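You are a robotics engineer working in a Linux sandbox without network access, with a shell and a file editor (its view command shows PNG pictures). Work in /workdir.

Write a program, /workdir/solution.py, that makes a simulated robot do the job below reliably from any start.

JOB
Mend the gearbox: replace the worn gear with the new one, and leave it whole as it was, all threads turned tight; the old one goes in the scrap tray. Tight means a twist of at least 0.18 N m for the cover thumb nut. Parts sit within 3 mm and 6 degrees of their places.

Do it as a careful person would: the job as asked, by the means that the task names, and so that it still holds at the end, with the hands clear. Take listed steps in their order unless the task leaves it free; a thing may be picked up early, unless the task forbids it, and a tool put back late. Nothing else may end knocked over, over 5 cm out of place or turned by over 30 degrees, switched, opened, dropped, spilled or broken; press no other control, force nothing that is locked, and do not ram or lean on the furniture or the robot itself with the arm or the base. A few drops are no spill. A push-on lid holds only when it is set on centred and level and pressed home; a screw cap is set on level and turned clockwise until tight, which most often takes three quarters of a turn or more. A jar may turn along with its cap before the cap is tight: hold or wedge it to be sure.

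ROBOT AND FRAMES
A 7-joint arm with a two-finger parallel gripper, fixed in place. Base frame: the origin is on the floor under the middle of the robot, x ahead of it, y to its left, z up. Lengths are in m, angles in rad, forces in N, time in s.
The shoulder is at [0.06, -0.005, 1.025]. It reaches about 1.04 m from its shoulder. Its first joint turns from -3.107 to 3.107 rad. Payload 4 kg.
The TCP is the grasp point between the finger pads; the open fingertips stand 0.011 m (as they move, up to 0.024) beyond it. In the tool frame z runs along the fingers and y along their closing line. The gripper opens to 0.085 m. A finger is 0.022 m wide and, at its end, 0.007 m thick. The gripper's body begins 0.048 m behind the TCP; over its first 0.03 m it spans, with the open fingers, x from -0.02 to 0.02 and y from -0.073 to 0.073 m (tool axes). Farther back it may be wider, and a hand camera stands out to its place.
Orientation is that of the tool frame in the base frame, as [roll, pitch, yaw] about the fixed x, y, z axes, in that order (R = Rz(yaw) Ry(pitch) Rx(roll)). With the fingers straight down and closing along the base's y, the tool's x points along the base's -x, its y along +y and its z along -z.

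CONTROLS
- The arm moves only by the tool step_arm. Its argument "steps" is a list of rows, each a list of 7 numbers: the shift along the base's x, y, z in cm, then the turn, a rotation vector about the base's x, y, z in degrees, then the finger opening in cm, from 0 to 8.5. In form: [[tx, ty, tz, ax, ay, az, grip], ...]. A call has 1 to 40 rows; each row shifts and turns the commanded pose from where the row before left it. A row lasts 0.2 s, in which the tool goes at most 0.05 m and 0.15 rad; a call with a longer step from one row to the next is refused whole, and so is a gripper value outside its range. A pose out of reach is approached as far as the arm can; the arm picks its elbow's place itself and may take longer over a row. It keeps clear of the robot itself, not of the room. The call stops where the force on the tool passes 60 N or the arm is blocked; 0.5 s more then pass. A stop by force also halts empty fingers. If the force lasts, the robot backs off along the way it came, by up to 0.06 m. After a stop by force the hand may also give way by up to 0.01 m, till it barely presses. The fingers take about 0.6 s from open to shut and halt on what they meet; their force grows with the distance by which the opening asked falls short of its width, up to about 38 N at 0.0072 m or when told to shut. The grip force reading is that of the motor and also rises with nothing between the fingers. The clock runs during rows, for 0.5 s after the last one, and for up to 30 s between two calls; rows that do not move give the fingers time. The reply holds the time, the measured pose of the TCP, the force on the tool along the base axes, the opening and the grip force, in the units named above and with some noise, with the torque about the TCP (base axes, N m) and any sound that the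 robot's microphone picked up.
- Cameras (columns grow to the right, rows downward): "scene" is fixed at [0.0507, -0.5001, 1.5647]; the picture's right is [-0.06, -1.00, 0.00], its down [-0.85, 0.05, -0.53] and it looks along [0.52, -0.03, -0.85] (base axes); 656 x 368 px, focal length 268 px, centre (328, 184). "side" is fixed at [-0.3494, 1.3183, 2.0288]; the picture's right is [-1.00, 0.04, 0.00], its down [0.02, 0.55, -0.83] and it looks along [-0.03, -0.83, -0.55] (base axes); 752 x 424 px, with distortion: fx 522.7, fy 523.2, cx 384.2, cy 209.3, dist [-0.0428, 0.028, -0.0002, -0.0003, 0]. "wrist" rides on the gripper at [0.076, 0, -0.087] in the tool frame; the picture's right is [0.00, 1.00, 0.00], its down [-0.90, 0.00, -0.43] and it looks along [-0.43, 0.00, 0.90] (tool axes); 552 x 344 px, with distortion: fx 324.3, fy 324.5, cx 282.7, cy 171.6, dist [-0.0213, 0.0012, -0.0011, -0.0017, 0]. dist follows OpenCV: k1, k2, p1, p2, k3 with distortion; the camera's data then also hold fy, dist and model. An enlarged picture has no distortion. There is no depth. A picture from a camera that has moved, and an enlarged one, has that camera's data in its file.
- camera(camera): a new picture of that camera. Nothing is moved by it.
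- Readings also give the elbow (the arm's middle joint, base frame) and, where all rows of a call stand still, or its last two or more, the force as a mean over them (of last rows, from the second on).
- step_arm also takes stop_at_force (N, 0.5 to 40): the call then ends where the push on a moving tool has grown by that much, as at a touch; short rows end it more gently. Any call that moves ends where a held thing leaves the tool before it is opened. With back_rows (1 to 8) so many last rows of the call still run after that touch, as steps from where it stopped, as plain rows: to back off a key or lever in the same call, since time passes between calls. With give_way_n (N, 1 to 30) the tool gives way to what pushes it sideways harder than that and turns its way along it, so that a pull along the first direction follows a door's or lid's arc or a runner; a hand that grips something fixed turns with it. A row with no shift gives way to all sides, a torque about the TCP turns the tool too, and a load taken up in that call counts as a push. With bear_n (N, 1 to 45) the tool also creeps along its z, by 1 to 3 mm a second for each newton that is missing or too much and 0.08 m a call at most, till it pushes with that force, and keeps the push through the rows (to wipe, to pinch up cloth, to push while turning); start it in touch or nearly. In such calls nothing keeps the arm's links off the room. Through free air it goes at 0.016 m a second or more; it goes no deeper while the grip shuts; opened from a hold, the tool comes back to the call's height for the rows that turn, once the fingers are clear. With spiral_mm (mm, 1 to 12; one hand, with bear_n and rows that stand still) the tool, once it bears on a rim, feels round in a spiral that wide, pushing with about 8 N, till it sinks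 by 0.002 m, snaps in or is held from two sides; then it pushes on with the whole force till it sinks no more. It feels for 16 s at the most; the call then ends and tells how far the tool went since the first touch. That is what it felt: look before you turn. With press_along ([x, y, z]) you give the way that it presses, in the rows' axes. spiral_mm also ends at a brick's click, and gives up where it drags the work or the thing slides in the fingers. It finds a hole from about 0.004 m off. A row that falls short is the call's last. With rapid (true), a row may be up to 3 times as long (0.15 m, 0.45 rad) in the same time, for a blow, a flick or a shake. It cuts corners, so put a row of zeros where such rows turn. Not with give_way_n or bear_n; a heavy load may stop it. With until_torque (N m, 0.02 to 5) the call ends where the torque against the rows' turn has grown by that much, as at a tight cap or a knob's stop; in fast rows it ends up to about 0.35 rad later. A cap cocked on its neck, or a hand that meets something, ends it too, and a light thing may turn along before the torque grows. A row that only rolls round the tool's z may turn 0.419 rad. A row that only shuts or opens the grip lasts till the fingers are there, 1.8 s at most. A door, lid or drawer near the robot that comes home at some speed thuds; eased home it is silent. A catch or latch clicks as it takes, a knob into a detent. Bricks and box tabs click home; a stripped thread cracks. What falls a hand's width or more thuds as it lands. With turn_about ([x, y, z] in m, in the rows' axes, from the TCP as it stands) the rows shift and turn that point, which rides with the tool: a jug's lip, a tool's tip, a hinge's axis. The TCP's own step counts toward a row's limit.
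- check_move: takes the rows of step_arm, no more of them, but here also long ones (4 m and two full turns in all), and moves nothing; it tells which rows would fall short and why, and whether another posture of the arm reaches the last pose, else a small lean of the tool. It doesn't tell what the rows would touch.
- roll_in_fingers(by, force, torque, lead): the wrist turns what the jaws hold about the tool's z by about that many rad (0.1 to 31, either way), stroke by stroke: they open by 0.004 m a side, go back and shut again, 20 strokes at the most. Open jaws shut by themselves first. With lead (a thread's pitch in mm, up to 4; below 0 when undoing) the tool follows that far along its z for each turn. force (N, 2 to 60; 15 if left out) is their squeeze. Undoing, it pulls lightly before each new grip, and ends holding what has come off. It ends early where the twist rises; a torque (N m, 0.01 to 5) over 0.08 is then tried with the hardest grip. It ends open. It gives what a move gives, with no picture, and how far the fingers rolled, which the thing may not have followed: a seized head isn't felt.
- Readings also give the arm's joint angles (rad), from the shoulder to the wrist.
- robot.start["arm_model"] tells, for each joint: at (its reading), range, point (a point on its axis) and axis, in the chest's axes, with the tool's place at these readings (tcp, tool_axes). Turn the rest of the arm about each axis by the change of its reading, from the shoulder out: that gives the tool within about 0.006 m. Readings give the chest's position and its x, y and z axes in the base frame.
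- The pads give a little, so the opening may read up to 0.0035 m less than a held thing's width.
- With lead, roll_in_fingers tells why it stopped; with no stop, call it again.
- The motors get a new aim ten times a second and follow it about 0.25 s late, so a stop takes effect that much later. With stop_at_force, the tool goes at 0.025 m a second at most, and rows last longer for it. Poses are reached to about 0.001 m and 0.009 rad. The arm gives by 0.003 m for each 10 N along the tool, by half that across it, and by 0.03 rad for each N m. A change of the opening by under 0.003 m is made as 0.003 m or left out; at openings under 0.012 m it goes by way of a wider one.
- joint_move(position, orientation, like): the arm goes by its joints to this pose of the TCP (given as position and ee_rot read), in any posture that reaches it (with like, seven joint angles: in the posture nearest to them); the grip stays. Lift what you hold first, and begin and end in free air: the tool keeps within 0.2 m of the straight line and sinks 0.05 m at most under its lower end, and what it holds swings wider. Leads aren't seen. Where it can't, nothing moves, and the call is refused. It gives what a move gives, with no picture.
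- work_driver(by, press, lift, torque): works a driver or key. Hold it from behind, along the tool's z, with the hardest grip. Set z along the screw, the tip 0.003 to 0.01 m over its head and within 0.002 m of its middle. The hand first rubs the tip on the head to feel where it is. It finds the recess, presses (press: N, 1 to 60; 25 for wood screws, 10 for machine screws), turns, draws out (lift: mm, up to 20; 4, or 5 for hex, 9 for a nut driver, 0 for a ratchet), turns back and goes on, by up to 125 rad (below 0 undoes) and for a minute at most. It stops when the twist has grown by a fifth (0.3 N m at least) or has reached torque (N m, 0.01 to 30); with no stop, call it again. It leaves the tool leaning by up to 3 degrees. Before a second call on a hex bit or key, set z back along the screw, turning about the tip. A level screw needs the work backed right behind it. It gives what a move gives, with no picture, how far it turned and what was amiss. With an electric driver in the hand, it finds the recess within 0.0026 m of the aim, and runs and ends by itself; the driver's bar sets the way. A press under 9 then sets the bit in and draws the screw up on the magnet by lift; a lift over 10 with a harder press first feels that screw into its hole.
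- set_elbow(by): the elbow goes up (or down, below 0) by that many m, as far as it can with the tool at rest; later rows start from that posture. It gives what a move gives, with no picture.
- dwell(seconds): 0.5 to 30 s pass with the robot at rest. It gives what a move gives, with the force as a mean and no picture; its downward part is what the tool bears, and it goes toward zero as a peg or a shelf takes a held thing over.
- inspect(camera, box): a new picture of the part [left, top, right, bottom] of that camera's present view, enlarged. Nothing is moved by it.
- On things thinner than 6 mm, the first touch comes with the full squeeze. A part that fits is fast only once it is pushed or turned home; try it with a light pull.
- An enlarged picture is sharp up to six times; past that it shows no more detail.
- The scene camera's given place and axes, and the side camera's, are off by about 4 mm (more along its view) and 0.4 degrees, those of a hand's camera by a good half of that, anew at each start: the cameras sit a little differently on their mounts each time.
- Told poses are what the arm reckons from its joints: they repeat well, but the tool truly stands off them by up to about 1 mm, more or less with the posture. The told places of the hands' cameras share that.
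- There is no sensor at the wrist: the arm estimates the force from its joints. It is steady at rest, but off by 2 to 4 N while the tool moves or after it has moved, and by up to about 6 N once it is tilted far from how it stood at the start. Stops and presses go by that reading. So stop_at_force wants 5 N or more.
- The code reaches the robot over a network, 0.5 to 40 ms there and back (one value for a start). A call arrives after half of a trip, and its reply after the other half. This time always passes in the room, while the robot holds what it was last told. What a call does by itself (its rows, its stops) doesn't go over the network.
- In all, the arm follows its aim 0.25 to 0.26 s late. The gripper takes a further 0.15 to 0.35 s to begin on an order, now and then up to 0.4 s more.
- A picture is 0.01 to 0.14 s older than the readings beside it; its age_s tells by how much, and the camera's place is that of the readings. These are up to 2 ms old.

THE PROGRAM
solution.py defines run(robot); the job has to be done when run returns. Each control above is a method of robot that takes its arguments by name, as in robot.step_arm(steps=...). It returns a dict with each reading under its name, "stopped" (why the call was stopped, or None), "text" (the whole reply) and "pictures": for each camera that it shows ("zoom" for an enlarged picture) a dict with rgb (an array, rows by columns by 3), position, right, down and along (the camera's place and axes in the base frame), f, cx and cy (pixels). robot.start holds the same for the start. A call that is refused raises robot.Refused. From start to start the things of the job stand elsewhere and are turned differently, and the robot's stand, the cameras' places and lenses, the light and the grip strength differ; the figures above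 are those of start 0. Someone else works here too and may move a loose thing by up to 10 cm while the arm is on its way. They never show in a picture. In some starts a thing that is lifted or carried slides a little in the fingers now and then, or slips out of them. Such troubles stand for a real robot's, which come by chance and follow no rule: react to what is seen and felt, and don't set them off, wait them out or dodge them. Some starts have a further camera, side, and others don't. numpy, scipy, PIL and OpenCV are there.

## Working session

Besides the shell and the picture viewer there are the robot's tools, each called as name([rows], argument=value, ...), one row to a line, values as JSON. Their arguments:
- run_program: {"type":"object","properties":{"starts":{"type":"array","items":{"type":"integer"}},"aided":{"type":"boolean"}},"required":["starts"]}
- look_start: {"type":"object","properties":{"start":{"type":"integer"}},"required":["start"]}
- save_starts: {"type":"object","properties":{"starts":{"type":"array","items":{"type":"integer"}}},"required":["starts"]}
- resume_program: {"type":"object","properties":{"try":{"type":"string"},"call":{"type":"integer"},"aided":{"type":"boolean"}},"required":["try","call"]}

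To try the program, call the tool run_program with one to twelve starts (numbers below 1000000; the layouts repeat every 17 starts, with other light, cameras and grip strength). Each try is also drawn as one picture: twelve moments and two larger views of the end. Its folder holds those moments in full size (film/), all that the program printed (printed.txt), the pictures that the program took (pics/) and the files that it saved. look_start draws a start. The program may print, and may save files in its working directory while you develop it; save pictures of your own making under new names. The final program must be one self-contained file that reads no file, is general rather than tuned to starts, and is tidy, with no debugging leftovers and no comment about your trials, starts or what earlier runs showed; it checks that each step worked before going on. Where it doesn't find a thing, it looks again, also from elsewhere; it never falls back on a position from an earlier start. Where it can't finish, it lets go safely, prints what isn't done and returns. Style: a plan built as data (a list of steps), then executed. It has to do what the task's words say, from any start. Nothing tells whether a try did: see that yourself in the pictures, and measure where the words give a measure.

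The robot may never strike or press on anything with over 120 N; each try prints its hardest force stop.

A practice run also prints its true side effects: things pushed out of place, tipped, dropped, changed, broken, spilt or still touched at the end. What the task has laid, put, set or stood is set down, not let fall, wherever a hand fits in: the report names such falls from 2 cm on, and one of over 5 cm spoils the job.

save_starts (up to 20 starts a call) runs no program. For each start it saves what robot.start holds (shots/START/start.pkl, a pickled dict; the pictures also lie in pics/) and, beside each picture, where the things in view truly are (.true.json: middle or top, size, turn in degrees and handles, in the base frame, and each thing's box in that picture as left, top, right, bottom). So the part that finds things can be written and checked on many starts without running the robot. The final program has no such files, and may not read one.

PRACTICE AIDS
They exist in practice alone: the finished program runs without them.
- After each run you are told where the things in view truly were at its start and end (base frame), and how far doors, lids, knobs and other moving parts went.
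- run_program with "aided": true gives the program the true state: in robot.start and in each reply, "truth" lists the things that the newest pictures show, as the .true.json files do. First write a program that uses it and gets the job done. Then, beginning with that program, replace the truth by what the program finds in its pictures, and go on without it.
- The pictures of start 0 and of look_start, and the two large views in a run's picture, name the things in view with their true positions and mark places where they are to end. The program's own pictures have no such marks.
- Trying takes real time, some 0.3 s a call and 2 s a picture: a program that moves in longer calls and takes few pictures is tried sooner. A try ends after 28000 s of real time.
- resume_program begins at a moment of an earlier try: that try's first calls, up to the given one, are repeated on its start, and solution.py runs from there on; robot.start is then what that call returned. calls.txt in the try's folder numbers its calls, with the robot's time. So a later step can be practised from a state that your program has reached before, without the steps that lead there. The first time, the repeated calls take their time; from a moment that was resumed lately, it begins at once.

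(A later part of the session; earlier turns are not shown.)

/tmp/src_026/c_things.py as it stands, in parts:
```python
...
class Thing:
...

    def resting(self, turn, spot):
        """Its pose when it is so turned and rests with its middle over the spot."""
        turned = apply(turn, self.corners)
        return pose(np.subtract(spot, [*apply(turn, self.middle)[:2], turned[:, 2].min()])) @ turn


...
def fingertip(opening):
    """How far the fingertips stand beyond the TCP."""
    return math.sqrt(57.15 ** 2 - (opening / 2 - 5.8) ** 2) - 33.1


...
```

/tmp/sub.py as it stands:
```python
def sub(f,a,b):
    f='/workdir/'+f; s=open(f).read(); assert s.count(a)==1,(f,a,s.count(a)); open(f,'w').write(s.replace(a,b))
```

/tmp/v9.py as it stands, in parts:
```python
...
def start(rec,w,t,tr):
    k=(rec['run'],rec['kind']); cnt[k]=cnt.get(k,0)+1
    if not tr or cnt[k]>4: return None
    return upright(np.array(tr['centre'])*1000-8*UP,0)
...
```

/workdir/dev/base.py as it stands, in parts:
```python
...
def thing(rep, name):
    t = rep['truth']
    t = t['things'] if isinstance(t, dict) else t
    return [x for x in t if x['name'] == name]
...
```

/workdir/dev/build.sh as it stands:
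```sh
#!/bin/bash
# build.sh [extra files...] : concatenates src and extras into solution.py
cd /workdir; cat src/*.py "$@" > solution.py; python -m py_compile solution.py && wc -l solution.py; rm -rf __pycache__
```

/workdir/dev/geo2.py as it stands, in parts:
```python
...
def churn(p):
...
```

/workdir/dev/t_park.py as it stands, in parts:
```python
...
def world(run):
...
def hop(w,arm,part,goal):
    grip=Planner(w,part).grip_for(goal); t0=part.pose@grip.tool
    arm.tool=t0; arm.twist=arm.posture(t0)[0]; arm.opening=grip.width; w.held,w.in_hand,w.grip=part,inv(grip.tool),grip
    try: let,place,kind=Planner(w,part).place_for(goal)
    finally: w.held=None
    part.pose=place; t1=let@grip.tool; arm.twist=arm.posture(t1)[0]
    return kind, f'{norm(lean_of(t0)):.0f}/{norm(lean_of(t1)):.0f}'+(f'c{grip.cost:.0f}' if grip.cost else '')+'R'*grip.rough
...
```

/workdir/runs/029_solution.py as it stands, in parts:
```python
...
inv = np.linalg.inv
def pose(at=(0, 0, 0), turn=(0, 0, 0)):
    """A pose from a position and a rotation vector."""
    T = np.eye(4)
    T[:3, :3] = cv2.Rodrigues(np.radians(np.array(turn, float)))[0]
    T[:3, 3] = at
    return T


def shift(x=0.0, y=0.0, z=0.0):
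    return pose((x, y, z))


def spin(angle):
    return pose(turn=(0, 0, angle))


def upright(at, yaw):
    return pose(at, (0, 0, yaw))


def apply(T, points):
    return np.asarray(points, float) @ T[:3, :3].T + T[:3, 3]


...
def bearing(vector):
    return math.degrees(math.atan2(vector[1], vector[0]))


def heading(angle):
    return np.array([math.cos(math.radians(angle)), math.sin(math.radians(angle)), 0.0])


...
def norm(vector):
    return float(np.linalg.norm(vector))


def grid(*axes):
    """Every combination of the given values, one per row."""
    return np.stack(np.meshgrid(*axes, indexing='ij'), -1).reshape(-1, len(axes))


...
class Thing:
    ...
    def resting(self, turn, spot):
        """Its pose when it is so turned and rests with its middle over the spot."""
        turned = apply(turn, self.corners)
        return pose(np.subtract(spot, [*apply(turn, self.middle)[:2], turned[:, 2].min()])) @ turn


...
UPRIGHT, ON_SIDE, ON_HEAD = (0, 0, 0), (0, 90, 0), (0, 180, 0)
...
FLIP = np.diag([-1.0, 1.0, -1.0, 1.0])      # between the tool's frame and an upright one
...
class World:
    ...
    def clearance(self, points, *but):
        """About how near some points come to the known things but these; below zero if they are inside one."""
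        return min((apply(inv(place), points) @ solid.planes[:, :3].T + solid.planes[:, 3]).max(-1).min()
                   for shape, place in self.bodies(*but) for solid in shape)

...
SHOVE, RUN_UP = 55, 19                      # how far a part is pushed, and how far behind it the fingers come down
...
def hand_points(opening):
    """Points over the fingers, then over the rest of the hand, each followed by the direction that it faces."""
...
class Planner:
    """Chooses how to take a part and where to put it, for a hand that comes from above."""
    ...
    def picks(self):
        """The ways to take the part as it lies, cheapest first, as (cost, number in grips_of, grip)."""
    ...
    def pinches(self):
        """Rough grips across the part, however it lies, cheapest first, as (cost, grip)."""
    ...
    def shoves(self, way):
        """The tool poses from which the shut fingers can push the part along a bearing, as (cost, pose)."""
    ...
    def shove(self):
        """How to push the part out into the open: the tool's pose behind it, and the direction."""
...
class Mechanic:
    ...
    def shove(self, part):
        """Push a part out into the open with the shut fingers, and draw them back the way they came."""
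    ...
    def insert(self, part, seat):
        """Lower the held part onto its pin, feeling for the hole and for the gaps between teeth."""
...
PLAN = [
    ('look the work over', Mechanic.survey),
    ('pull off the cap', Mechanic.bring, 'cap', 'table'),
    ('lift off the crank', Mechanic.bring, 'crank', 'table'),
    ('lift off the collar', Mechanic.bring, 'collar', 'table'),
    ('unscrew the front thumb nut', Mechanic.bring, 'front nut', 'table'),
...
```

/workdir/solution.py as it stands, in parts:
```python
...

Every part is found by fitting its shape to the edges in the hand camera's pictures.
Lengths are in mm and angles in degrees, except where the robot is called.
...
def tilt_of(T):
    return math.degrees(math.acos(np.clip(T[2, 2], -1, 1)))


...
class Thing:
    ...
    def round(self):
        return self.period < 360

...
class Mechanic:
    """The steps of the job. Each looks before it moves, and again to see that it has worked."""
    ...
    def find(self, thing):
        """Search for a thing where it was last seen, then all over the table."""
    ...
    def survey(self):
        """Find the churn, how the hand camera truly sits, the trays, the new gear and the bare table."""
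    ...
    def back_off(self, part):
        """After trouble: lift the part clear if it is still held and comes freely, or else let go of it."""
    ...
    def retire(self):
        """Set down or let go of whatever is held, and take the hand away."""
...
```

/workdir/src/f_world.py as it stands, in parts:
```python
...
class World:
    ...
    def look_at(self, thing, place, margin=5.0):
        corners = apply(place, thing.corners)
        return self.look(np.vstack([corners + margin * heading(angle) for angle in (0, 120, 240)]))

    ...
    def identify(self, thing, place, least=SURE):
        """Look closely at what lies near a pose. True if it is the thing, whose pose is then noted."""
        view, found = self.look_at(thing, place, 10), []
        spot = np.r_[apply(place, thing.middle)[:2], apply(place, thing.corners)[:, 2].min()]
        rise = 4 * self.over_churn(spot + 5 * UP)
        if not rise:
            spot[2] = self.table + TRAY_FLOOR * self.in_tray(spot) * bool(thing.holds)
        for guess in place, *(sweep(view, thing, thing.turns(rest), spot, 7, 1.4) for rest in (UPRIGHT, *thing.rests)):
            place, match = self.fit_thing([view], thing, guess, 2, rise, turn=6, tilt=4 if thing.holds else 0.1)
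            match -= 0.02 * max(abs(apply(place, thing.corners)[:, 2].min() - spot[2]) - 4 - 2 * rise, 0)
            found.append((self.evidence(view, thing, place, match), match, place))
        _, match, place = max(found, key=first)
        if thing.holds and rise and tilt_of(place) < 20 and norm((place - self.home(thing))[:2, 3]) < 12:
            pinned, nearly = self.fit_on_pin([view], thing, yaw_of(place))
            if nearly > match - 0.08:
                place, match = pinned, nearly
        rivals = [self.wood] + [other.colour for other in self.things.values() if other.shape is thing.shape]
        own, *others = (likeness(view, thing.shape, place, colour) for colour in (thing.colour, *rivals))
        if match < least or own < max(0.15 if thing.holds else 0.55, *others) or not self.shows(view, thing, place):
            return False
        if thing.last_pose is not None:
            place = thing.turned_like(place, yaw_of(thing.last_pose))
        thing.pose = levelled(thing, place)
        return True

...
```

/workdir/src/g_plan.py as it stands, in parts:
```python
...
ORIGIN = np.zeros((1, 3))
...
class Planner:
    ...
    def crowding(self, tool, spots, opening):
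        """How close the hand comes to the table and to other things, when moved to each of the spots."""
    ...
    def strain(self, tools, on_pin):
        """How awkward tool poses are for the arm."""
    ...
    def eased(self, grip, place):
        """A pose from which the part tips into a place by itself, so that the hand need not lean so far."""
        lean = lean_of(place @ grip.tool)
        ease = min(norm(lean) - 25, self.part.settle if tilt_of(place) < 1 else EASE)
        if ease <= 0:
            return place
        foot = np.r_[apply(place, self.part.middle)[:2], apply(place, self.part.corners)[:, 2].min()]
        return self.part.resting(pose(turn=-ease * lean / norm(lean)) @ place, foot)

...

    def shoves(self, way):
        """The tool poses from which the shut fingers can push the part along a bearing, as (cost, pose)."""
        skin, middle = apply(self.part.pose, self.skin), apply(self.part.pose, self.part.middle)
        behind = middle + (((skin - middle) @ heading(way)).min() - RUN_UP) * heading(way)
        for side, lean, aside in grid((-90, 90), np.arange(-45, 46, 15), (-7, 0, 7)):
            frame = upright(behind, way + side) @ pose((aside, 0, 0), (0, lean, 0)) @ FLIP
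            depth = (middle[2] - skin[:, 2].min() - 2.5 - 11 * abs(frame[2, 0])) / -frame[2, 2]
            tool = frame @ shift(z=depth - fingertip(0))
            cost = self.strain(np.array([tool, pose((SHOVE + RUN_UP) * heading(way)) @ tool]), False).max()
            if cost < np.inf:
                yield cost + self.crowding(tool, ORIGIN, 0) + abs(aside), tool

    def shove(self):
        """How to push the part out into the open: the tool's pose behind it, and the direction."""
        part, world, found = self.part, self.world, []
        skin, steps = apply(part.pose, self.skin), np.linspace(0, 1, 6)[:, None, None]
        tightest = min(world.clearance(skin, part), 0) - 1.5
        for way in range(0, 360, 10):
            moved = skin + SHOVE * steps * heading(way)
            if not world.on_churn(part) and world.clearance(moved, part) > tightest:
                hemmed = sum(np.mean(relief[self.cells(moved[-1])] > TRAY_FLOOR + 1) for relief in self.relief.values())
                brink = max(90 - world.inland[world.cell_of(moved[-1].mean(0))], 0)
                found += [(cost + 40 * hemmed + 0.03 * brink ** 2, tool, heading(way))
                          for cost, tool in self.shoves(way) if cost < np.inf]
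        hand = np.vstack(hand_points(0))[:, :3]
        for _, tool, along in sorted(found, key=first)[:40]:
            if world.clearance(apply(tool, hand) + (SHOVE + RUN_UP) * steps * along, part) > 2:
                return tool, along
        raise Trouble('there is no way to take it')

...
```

View /workdir/runs/029_start1013/film.png

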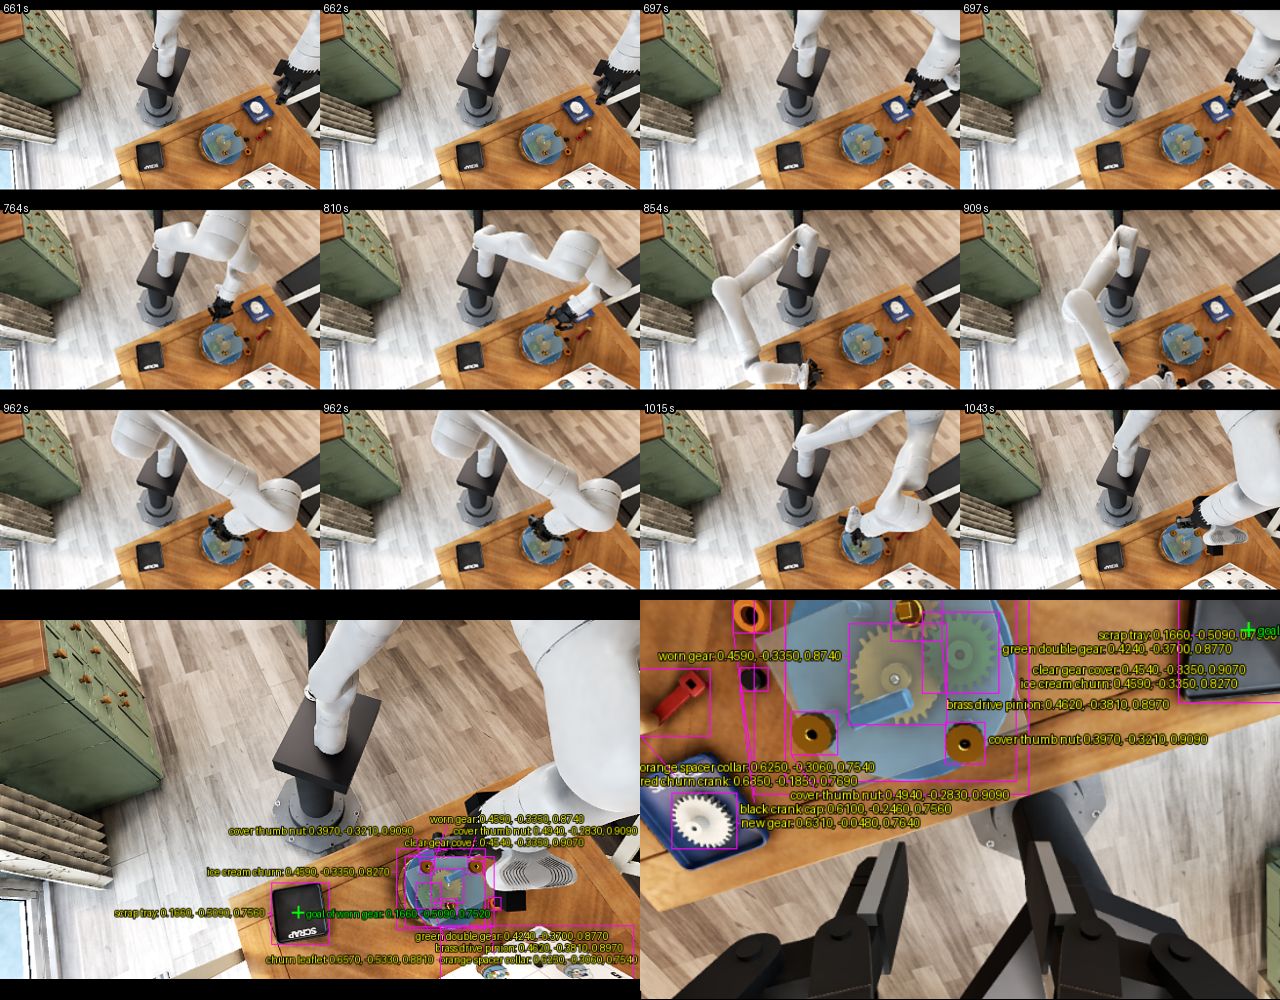

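```bash
cd /workdir; dev/build.sh; cat dev/t_park.py | head -50; cat > dev/t_shove.py <<'EOF'
"""why a shove is not found for parts that lie against the churn"""
import sys; sys.path.insert(0,'/workdir/dev')
from t_park import *
import collections
rng=np.random.default_rng(int(os.environ.get('SEED',0))); stats=collections.Counter()
def why(w,part):
    P=Planner(w,part); skin,steps=apply(part.pose,P.skin),np.linspace(0,1,6)[:,None,None]
    tight=min(w.clearance(skin,part),0)-1.5
    ways=[a for a in range(0,360,10) if w.clearance(skin+SHOVE*steps*heading(a),part)>tight]
    poses=[(c,t,a) for a in ways for c,t in P.shoves(a)]
    fin=[p for p in poses if p[0]<np.inf]
    hand=np.vstack(hand_points(0))[:,:3]
    cl=[w.clearance(apply(t,hand)+(SHOVE+RUN_UP)*steps*heading(a),part) for c,t,a in sorted(fin,key=first)[:200]]
    return f'ways {len(ways)} reach {len(poses)} free {len(fin)} sweep best {max(cl,default=-99):.1f} first ok {next((i for i,c in enumerate(cl) if c>2),None)}'
for run in sys.argv[1:]:
    w,arm=world(run)
    for _,fn,*a in PLAN[:11]:
        if not a: continue
        part=w.things[a[0]]
        while hop(w,arm,part,a[1])[0]!=a[1]: pass
        after=part.pose
        if a[0] in ('cover','left nut','worn gear'): continue
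        for rest in (UPRIGHT,*part.rests):
          for off in (-80,-40,0,40,80):
            ang=bearing(arm.shoulder-w.churn.pose[:3,3])+off+rng.uniform(-20,20); turn=spin(rng.uniform(0,360))@pose(turn=rest)
            for r in range(90,170):
                place=part.resting(turn,w.churn.pose[:3,3]+r*heading(ang))
                if np.linalg.norm(apply(inv(w.churn.pose)@place,part.skin)[:,:2],axis=1).min()>85: break
            part.pose=place
            if w.clearance(apply(place,part.skin),part,w.churn)<=0: continue
            P=Planner(w,part)
            if P.picks(): stats['pick']+=1; continue
            try: P.shove(); stats['shove']+=1
            except Trouble:
                n=len(P.pinches()); stats['pinch only' if n else 'fail']+=1
                print(run[4:],a[0],rest[:2],off,'pinches',n,why(w,part),flush=True)
        part.pose=after
print(dict(stats))
EOF
export OMP_NUM_THREADS=1 OPENBLAS_NUM_THREADS=1; ls runs/*/log.pkl | tail -8; timeout 560 python dev/t_shove.py 024_start112
```

```text
2009 solution.py
"""plans all parking on the real maps, without moving"""
import sys; sys.path.insert(0,'/workdir/dev')
from replay import *
SRC = sorted(f[:-3] for f in os.listdir('/workdir/src') if f.endswith('.py'))
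N=load_src(*SRC); globals().update({k:v for k,v in N.items() if k not in('run','replay')})
def world(run):
    f=f'/workdir/runs/{run}/survey.pkl'
    if not os.path.exists(f):
        start,log=load_log(run); n=[i for i,l in enumerate(log) if l[1].get('stop_at_force')][0]
        G,m,rb=replay(run,n); w=m.world
        pickle.dump((rb.start,{k:t.pose for k,t in w.things.items()},w.map_middle,w.top,w.bare,w.blocked),open(f,'wb'))
    start,poses,*maps=pickle.load(open(f,'rb'))
    class Rb: pass
    rb=Rb(); rb.start=start; arm=Arm(rb); w=World(rb,arm); arm.twist=0
    for k,p in poses.items(): w.things[k].pose=p
    w.map_middle,w.top,w.bare,w.blocked=maps
    w.inland=CELL*cv2.distanceTransform(cv2.fillConvexPoly(np.zeros_like(w.bare), cv2.convexHull(cv2.findNonZero(w.bare)), 1)|w.blocked, cv2.DIST_L2, 5)
    for n in 'cover','pinion': Planner(w,w.things[n]).keep_room()
    return w,arm
def hop(w,arm,part,goal):
    grip=Planner(w,part).grip_for(goal); t0=part.pose@grip.tool
    arm.tool=t0; arm.twist=arm.posture(t0)[0]; arm.opening=grip.width; w.held,w.in_hand,w.grip=part,inv(grip.tool),grip
    try: let,place,kind=Planner(w,part).place_for(goal)
    finally: w.held=None
    part.pose=place; t1=let@grip.tool; arm.twist=arm.posture(t1)[0]
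    return kind, f'{norm(lean_of(t0)):.0f}/{norm(lean_of(t1)):.0f}'+(f'c{grip.cost:.0f}' if grip.cost else '')+'R'*grip.rough
if __name__=='__main__':
  ims=[]
  for run in sys.argv[1:]:
    w,arm=world(run); out=[]; t0=time.time()
    try:
      for _,fn,*a in PLAN:
        if not a: continue
        for _ in range(3):
            kind,l=hop(w,arm,w.things[a[0]],a[1])
            if kind!=a[1] or l!='0/0': out.append(f"{a[0]}{'' if kind==a[1] else '!!'+kind}:{l}")
            if kind==a[1]: break
        if a[0]=='worn gear':
            P=Planner(w,w.things['new gear']); size=P.bare.shape
            im=np.zeros(size+(3,),np.uint8); im[...,1]=80*cv2.resize(w.bare,size,interpolation=0); im[...,2]=(P.relief[2]>1)*200; im[...,0]=np.clip(P.relief[2]*4,0,255)
            ims.append(cv2.warpAffine(im,cv2.getRotationMatrix2D((280,280),45,1),size)[160:400])
    except Trouble as e: out.append(f'TROUBLE {a[0]} {e}')
    print(run,*out,f'{time.time()-t0:.0f}s',flush=True)
  while len(ims)%3: ims.append(ims[0]*0)
  cv2.imwrite(os.environ.get('OUT','/tmp/a.png'),np.vstack([np.hstack(ims[i:i+3]) for i in range(0,len(ims),3)]))
runs/024_start116/log.pkl
runs/024_start117/log.pkl
runs/024_start118/log.pkl
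runs/024_start119/log.pkl
runs/024_start120/log.pkl
runs/024_start124/log.pkl
runs/024_start127/log.pkl
runs/024_start128/log.pkl
start112 cap (0, 0) 0 pinches 0 ways 20 reach 344 free 0 sweep best -99.0 first ok None
start112 cap (0, 0) 40 pinches 0 ways 20 reach 380 free 0 sweep best -99.0 first ok None
start112 cap (0, 90) -40 pinches 0 ways 20 reach 343 free 0 sweep best -99.0 first ok None
start112 cap (0, 90) 0 pinches 0 ways 19 reach 333 free 0 sweep best -99.0 first ok None
start112 cap (0, 90) 40 pinches 0 ways 20 reach 405 free 0 sweep best -99.0 first ok None
start112 cap (0, 180) -40 pinches 0 ways 20 reach 354 free 0 sweep best -99.0 first ok None
start112 cap (0, 180) 0 pinches 0 ways 20 reach 344 free 0 sweep best -99.0 first ok None
start112 crank (0, 0) 0 pinches 3 ways 21 reach 360 free 0 sweep best -99.0 first ok None
start112 crank (-90, 0) -40 pinches 0 ways 19 reach 350 free 0 sweep best -99.0 first ok None
start112 crank (-90, 0) 0 pinches 0 ways 18 reach 336 free 0 sweep best -99.0 first ok None
start112 crank (-90, 0) 40 pinches 0 ways 17 reach 342 free 1 sweep best -0.3 first ok None
start112 collar (0, 0) 0 pinches 0 ways 20 reach 344 free 0 sweep best -99.0 first ok None
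start112 collar (0, 0) 40 pinches 0 ways 20 reach 347 free 0 sweep best -99.0 first ok None
start112 collar (0, 90) 0 pinches 0 ways 20 reach 355 free 0 sweep best -99.0 first ok None
start112 collar (0, 90) 40 pinches 0 ways 20 reach 384 free 0 sweep best -99.0 first ok None
start112 front nut (0, 0) -40 pinches 0 ways 20 reach 362 free 0 sweep best -99.0 first ok None
start112 front nut (0, 0) 0 pinches 0 ways 20 reach 345 free 0 sweep best -99.0 first ok None
start112 front nut (0, 90) 0 pinches 0 ways 20 reach 343 free 0 sweep best -99.0 first ok None
start112 front nut (0, 90) 40 pinches 0 ways 20 reach 348 free 0 sweep best -99.0 first ok None
start112 front nut (0, 180) -40 pinches 0 ways 20 reach 351 free 0 sweep best -99.0 first ok None
start112 front nut (0, 180) 0 pinches 0 ways 20 reach 345 free 0 sweep best -99.0 first ok None
start112 front nut (0, 180) 40 pinches 0 ways 20 reach 361 free 0 sweep best -99.0 first ok None
start112 pinion (0, 0) 0 pinches 0 ways 19 reach 333 free 0 sweep best -99.0 first ok None
start112 pinion (0, 102) -40 pinches 0 ways 20 reach 355 free 0 sweep best -99.0 first ok None
start112 pinion (0, 102) 40 pinches 5 ways 11 reach 266 free 0 sweep best -99.0 first ok None
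start112 green gear (0, 0) -80 pinches 0 ways 5 reach 162 free 0 sweep best -99.0 first ok None
start112 green gear (0, 0) 0 pinches 0 ways 20 reach 346 free 0 sweep best -99.0 first ok None
start112 green gear (0, 90) -80 pinches 0 ways 8 reach 244 free 1 sweep best -1.6 first ok None
start112 green gear (0, 90) -40 pinches 7 ways 21 reach 359 free 0 sweep best -99.0 first ok None
start112 green gear (0, 90) 0 pinches 0 ways 20 reach 347 free 0 sweep best -99.0 first ok None
start112 green gear (0, 90) 40 pinches 0 ways 20 reach 343 free 0 sweep best -99.0 first ok None
start112 green gear (0, 142) 0 pinches 0 ways 21 reach 356 free 0 sweep best -99.0 first ok None
start112 green gear (0, 180) 0 pinches 0 ways 20 reach 344 free 0 sweep best -99.0 first ok None
start112 new gear (0, 90) -80 pinches 0 ways 15 reach 332 free 0 sweep best -99.0 first ok None
start112 new gear (0, 90) -40 pinches 11 ways 19 reach 400 free 1 sweep best -5.8 first ok None
start112 new gear (0, 90) 0 pinches 0 ways 20 reach 346 free 0 sweep best -99.0 first ok None
start112 new gear (0, 90) 40 pinches 6 ways 13 reach 260 free 0 sweep best -99.0 first ok None
start112 new gear (0, 90) 80 pinches 11 ways 7 reach 228 free 2 sweep best 0.5 first ok None
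start112 new gear (0, 150) 0 pinches 2 ways 17 reach 308 free 0 sweep best -99.0 first ok None
start112 new gear (0, 150) 40 pinches 1 ways 15 reach 283 free 0 sweep best -99.0 first ok None
start112 new gear (0, 180) 0 pinches 0 ways 20 reach 354 free 0 sweep best -99.0 first ok None
{'shove': 27, 'fail': 33, 'pick': 27, 'pinch only': 8}
```

```bash
cd /workdir; cp -r src /tmp/src_027; python - <<'EOF'
import sys; sys.path.insert(0,'/tmp')
from sub import sub
s=open('src/g_plan.py').read()
a=s.index("    def shoves(self, way):"); b=s.index("    def shove(self):")
new='''    def shoves(self, way):
        """The tool poses from which the shut fingers can push the part along a bearing, as (cost, pose)."""
        frame = upright(self.part.foot(self.part.pose), way)
        skin = apply(inv(frame) @ self.part.pose, self.skin)
        for ahead, sideways, side, aside in grid((-40, -20, 0, 20, 40), range(-45, 46, 15), (-90, 90), (-7, 0, 7)):
            turn = pose(turn=(0, ahead, 0)) @ pose(turn=(sideways, 0, 0)) @ spin(side) @ FLIP
            rear = (skin[:, 0] - skin[:, 2] * math.tan(math.radians(max(ahead, 0)))).min()
            tool = frame @ shift(rear - RUN_UP, aside, 2.5 + abs(turn[2, :2]) @ (11, 7.5)) @ turn
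            tool = tool @ shift(z=-fingertip(0))
            cost = self.strain(np.array([tool, pose((SHOVE + RUN_UP) * heading(way)) @ tool]), False).max()
            if cost < np.inf:
                yield cost + self.crowding(tool, ORIGIN, 0) + abs(aside) + 0.5 * abs(ahead), tool

'''
open('src/g_plan.py','w').write(s[:a]+new+s[b:])
sub('src/g_plan.py',"sorted(found, key=first)[:40]:\n            if world.clearance","sorted(found, key=first)[:200]:\n            if world.clearance")
sub('src/g_plan.py',"""        foot = np.r_[apply(place, self.part.middle)[:2], apply(place, self.part.corners)[:, 2].min()]
        return self.part.resting(pose(turn=-ease * lean / norm(lean)) @ place, foot)""","""        return self.part.resting(pose(turn=-ease * lean / norm(lean)) @ place, self.part.foot(place))""")
sub('src/f_world.py',"""        view, found = self.look_at(thing, place, 10), []
        spot = np.r_[apply(place, thing.middle)[:2], apply(place, thing.corners)[:, 2].min()]
""","""        view, spot, found = self.look_at(thing, place, 10), thing.foot(place), []
""")
sub('src/f_world.py',"abs(apply(place, thing.corners)[:, 2].min() - spot[2])","abs(thing.foot(place)[2] - spot[2])")
sub('src/c_things.py',"""    def resting(self, turn, spot):
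        \"\"\"Its pose when it is so turned and rests with its middle over the spot.\"\"\"
        turned = apply(turn, self.corners)
        return pose(np.subtract(spot, [*apply(turn, self.middle)[:2], turned[:, 2].min()])) @ turn
""","""    def foot(self, place):
        \"\"\"The spot under its middle on which it rests in a pose.\"\"\"
        return np.r_[apply(place, self.middle)[:2], apply(place, self.corners)[:, 2].min()]

    def resting(self, turn, spot):
        \"\"\"Its pose when it is so turned and rests on the spot.\"\"\"
        return pose(spot - self.foot(turn)) @ turn
""")
EOF
grep -n "resting(" src/*.py; export OMP_NUM_THREADS=1 OPENBLAS_NUM_THREADS=1; timeout 570 python dev/t_shove.py 024_start112
```

```text
src/c_things.py:76:    def resting(self, turn, spot):
src/d_vision.py:235:        place = thing.resting(turn, spot)
src/g_plan.py:145:        return self.part.resting(pose(turn=-ease * lean / norm(lean)) @ place, self.part.foot(place))
src/g_plan.py:196:        poses = [self.part.resting(spin(yaw) @ pose(turn=rest), floor)
src/g_plan.py:211:        poses = np.array([part.resting(spin(yaw_of(churn) + yaw) @ pose(turn=rest) @ spin(flip), np.zeros(3))
start112 cap (0, 0) 0 pinches 0 ways 20 reach 2038 free 3 sweep best -0.1 first ok None
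start112 cap (0, 90) 0 pinches 0 ways 19 reach 1949 free 2 sweep best -0.9 first ok None
start112 cap (0, 180) 0 pinches 0 ways 20 reach 2039 free 2 sweep best 0.7 first ok None
start112 crank (-90, 0) 40 pinches 0 ways 17 reach 1720 free 14 sweep best 1.4 first ok None
start112 green gear (0, 0) -80 pinches 0 ways 5 reach 522 free 0 sweep best -99.0 first ok None
start112 green gear (0, 90) -80 pinches 0 ways 8 reach 848 free 15 sweep best 0.8 first ok None
start112 new gear (0, 90) -80 pinches 0 ways 15 reach 1504 free 0 sweep best -99.0 first ok None
{'shove': 61, 'fail': 7, 'pick': 27}
```

```bash
cd /workdir; cat > dev/x_shove.py <<'EOF'


def run(robot):
    np.set_printoptions(suppress=True, precision=1)
    robot.start['pictures'] = {c: robot.camera(camera=c)['pictures'][c] for c in ('wrist', 'scene')}
    m = Mechanic(robot); w = m.world
    for n in ('cap', 'crank', 'collar', 'front nut'):
        w.things[n].pose = None
    w.find_crank = lambda views: None
    w.things['front nut'].thread = 0
    m.survey()
    for n in ('cap', 'crank', 'collar', 'front nut'):
        m.find(w.things[n])
    old = Planner.shoves
    for name, want in ('front nut', 40), ('collar', 40), ('cap', 20), ('crank', -40), ('cap', 40), ('collar', -20), ('front nut', -40):
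        def shoves(self, way):
            for cost, tool in old(self, way):
                up = -tool[:3, 2]
                if abs(math.degrees(math.atan2(up @ heading(way), up[2])) - want) < 3:
                    yield cost, tool
        Planner.shoves = shoves
        part = w.things[name]; before = part.pose
        try:
            m.shove(part)
        except Trouble as e:
            print(name, want, e); continue
        hoped = part.pose
        m.back_off(part); m.find(part)
        print(name, want, 'moved', part.foot(part.pose) - part.foot(before), 'planned', (hoped - before)[:3, 3], 'tilt', round(tilt_of(before)), round(tilt_of(part.pose)))
    m.retire()
EOF
dev/build.sh dev/x_shove.py; cp solution.py runs/030_solution.py
```

```text
2041 solution.py
```

resume_program(try="026_start1013", call=245)

```text
start 1013: the program ran to its end; ended at 840 s after 72 calls; force stops 0; side effects: none; picture: runs/030_start1013/film.png
truly, at the start (base frame, m): ice cream churn middle [0.46, -0.335, 0.827], turned -135.0 degrees; new gear middle [0.631, -0.048, 0.764], turned -134.0 degrees; green double gear middle [0.424, -0.371, 0.877], turned -135.0 degrees; brass drive pinion middle [0.463, -0.38, 0.897], turned -135.0 degrees; clear gear cover middle [0.455, -0.334, 0.907], turned -135.0 degrees; orange spacer collar middle [0.464, -0.38, 0.907], turned -135.0 degrees; red churn crank middle [0.488, -0.356, 0.934], turned -135.0 degrees; cover thumb nut middle [0.495, -0.283, 0.909], turned -135.0 degrees; cover thumb nut middle [0.397, -0.321, 0.909], turned -135.0 degrees; black crank cap middle [0.464, -0.38, 0.933], turned -135.0 degrees; worn gear middle [0.46, -0.335, 0.874], turned -135.0 degrees; icream scrap top [0.166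, -0.509, 0.752], turned -149.0 degrees
truly, at the end (base frame, m): ice cream churn middle [0.459, -0.335, 0.827], turned -135.0 degrees; new gear middle [0.631, -0.048, 0.764], turned -134.0 degrees; green double gear middle [0.424, -0.371, 0.877], turned -130.0 degrees; brass drive pinion middle [0.463, -0.381, 0.897], turned -146.0 degrees; clear gear cover middle [0.454, -0.335, 0.907], turned -135.0 degrees; orange spacer collar middle [0.661, -0.311, 0.754], turned 73.0 degrees; red churn crank middle [0.685, -0.185, 0.769], turned -120.0 degrees; cover thumb nut middle [0.495, -0.283, 0.909], turned -135.0 degrees; cover thumb nut middle [0.449, -0.237, 0.756], turned 138.0 degrees; black crank cap middle [0.572, -0.138, 0.756], turned -55.0 degrees; worn gear middle [0.459, -0.335, 0.874], turned -135.0 degrees; icream scrap top [0.166, -0.509, 0.752], turned -149.0 degrees; churn leaflet middle [0.657, -0.533, 0.881], turned -135.0 degrees; blue spares tray middle [0.638, -0.055, 0.756], turned -134.0 degrees
front nut 40 there is no way to take it
collar 40 moved [43.  35.   0.1] planned [42.1 35.4  0. ] tilt 0 0
cap 20 moved [-27.4  51.9   0. ] planned [-27.5  47.6   0. ] tilt 0 0
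crank -40 there is no way to take it
cap 40 moved [-10.2  55.8  -1. ] planned [-9.6 54.2  0. ] tilt 0 0
collar -20 moved [ -6.5 -39.9   0. ] planned [-27.5 -47.6   0. ] tilt 0 0
front nut -40 there is no way to take it
```

```bash
cd /workdir; dev/build.sh; cp solution.py runs/031_solution.py; rm -rf /tmp/src_031; cp -r src /tmp/src_031; awk 'length>120' solution.py | head; grep -n "DEV\|truth\|open(" solution.py; tail -14 solution.py
```

```text
2011 solution.py
    ('check the gearbox', Mechanic.check),
]


def run(robot):
    mechanic = Mechanic(robot)
    for number, (words, action, *arguments) in enumerate(PLAN):
        try:
            action(mechanic, *arguments)
        except Trouble as trouble:
            print(f'Stopped: {trouble}. Not done: {"; ".join(step[0] for step in PLAN[number:])}.')
            break
        print(f'Done: {words}')
    mechanic.retire()
```

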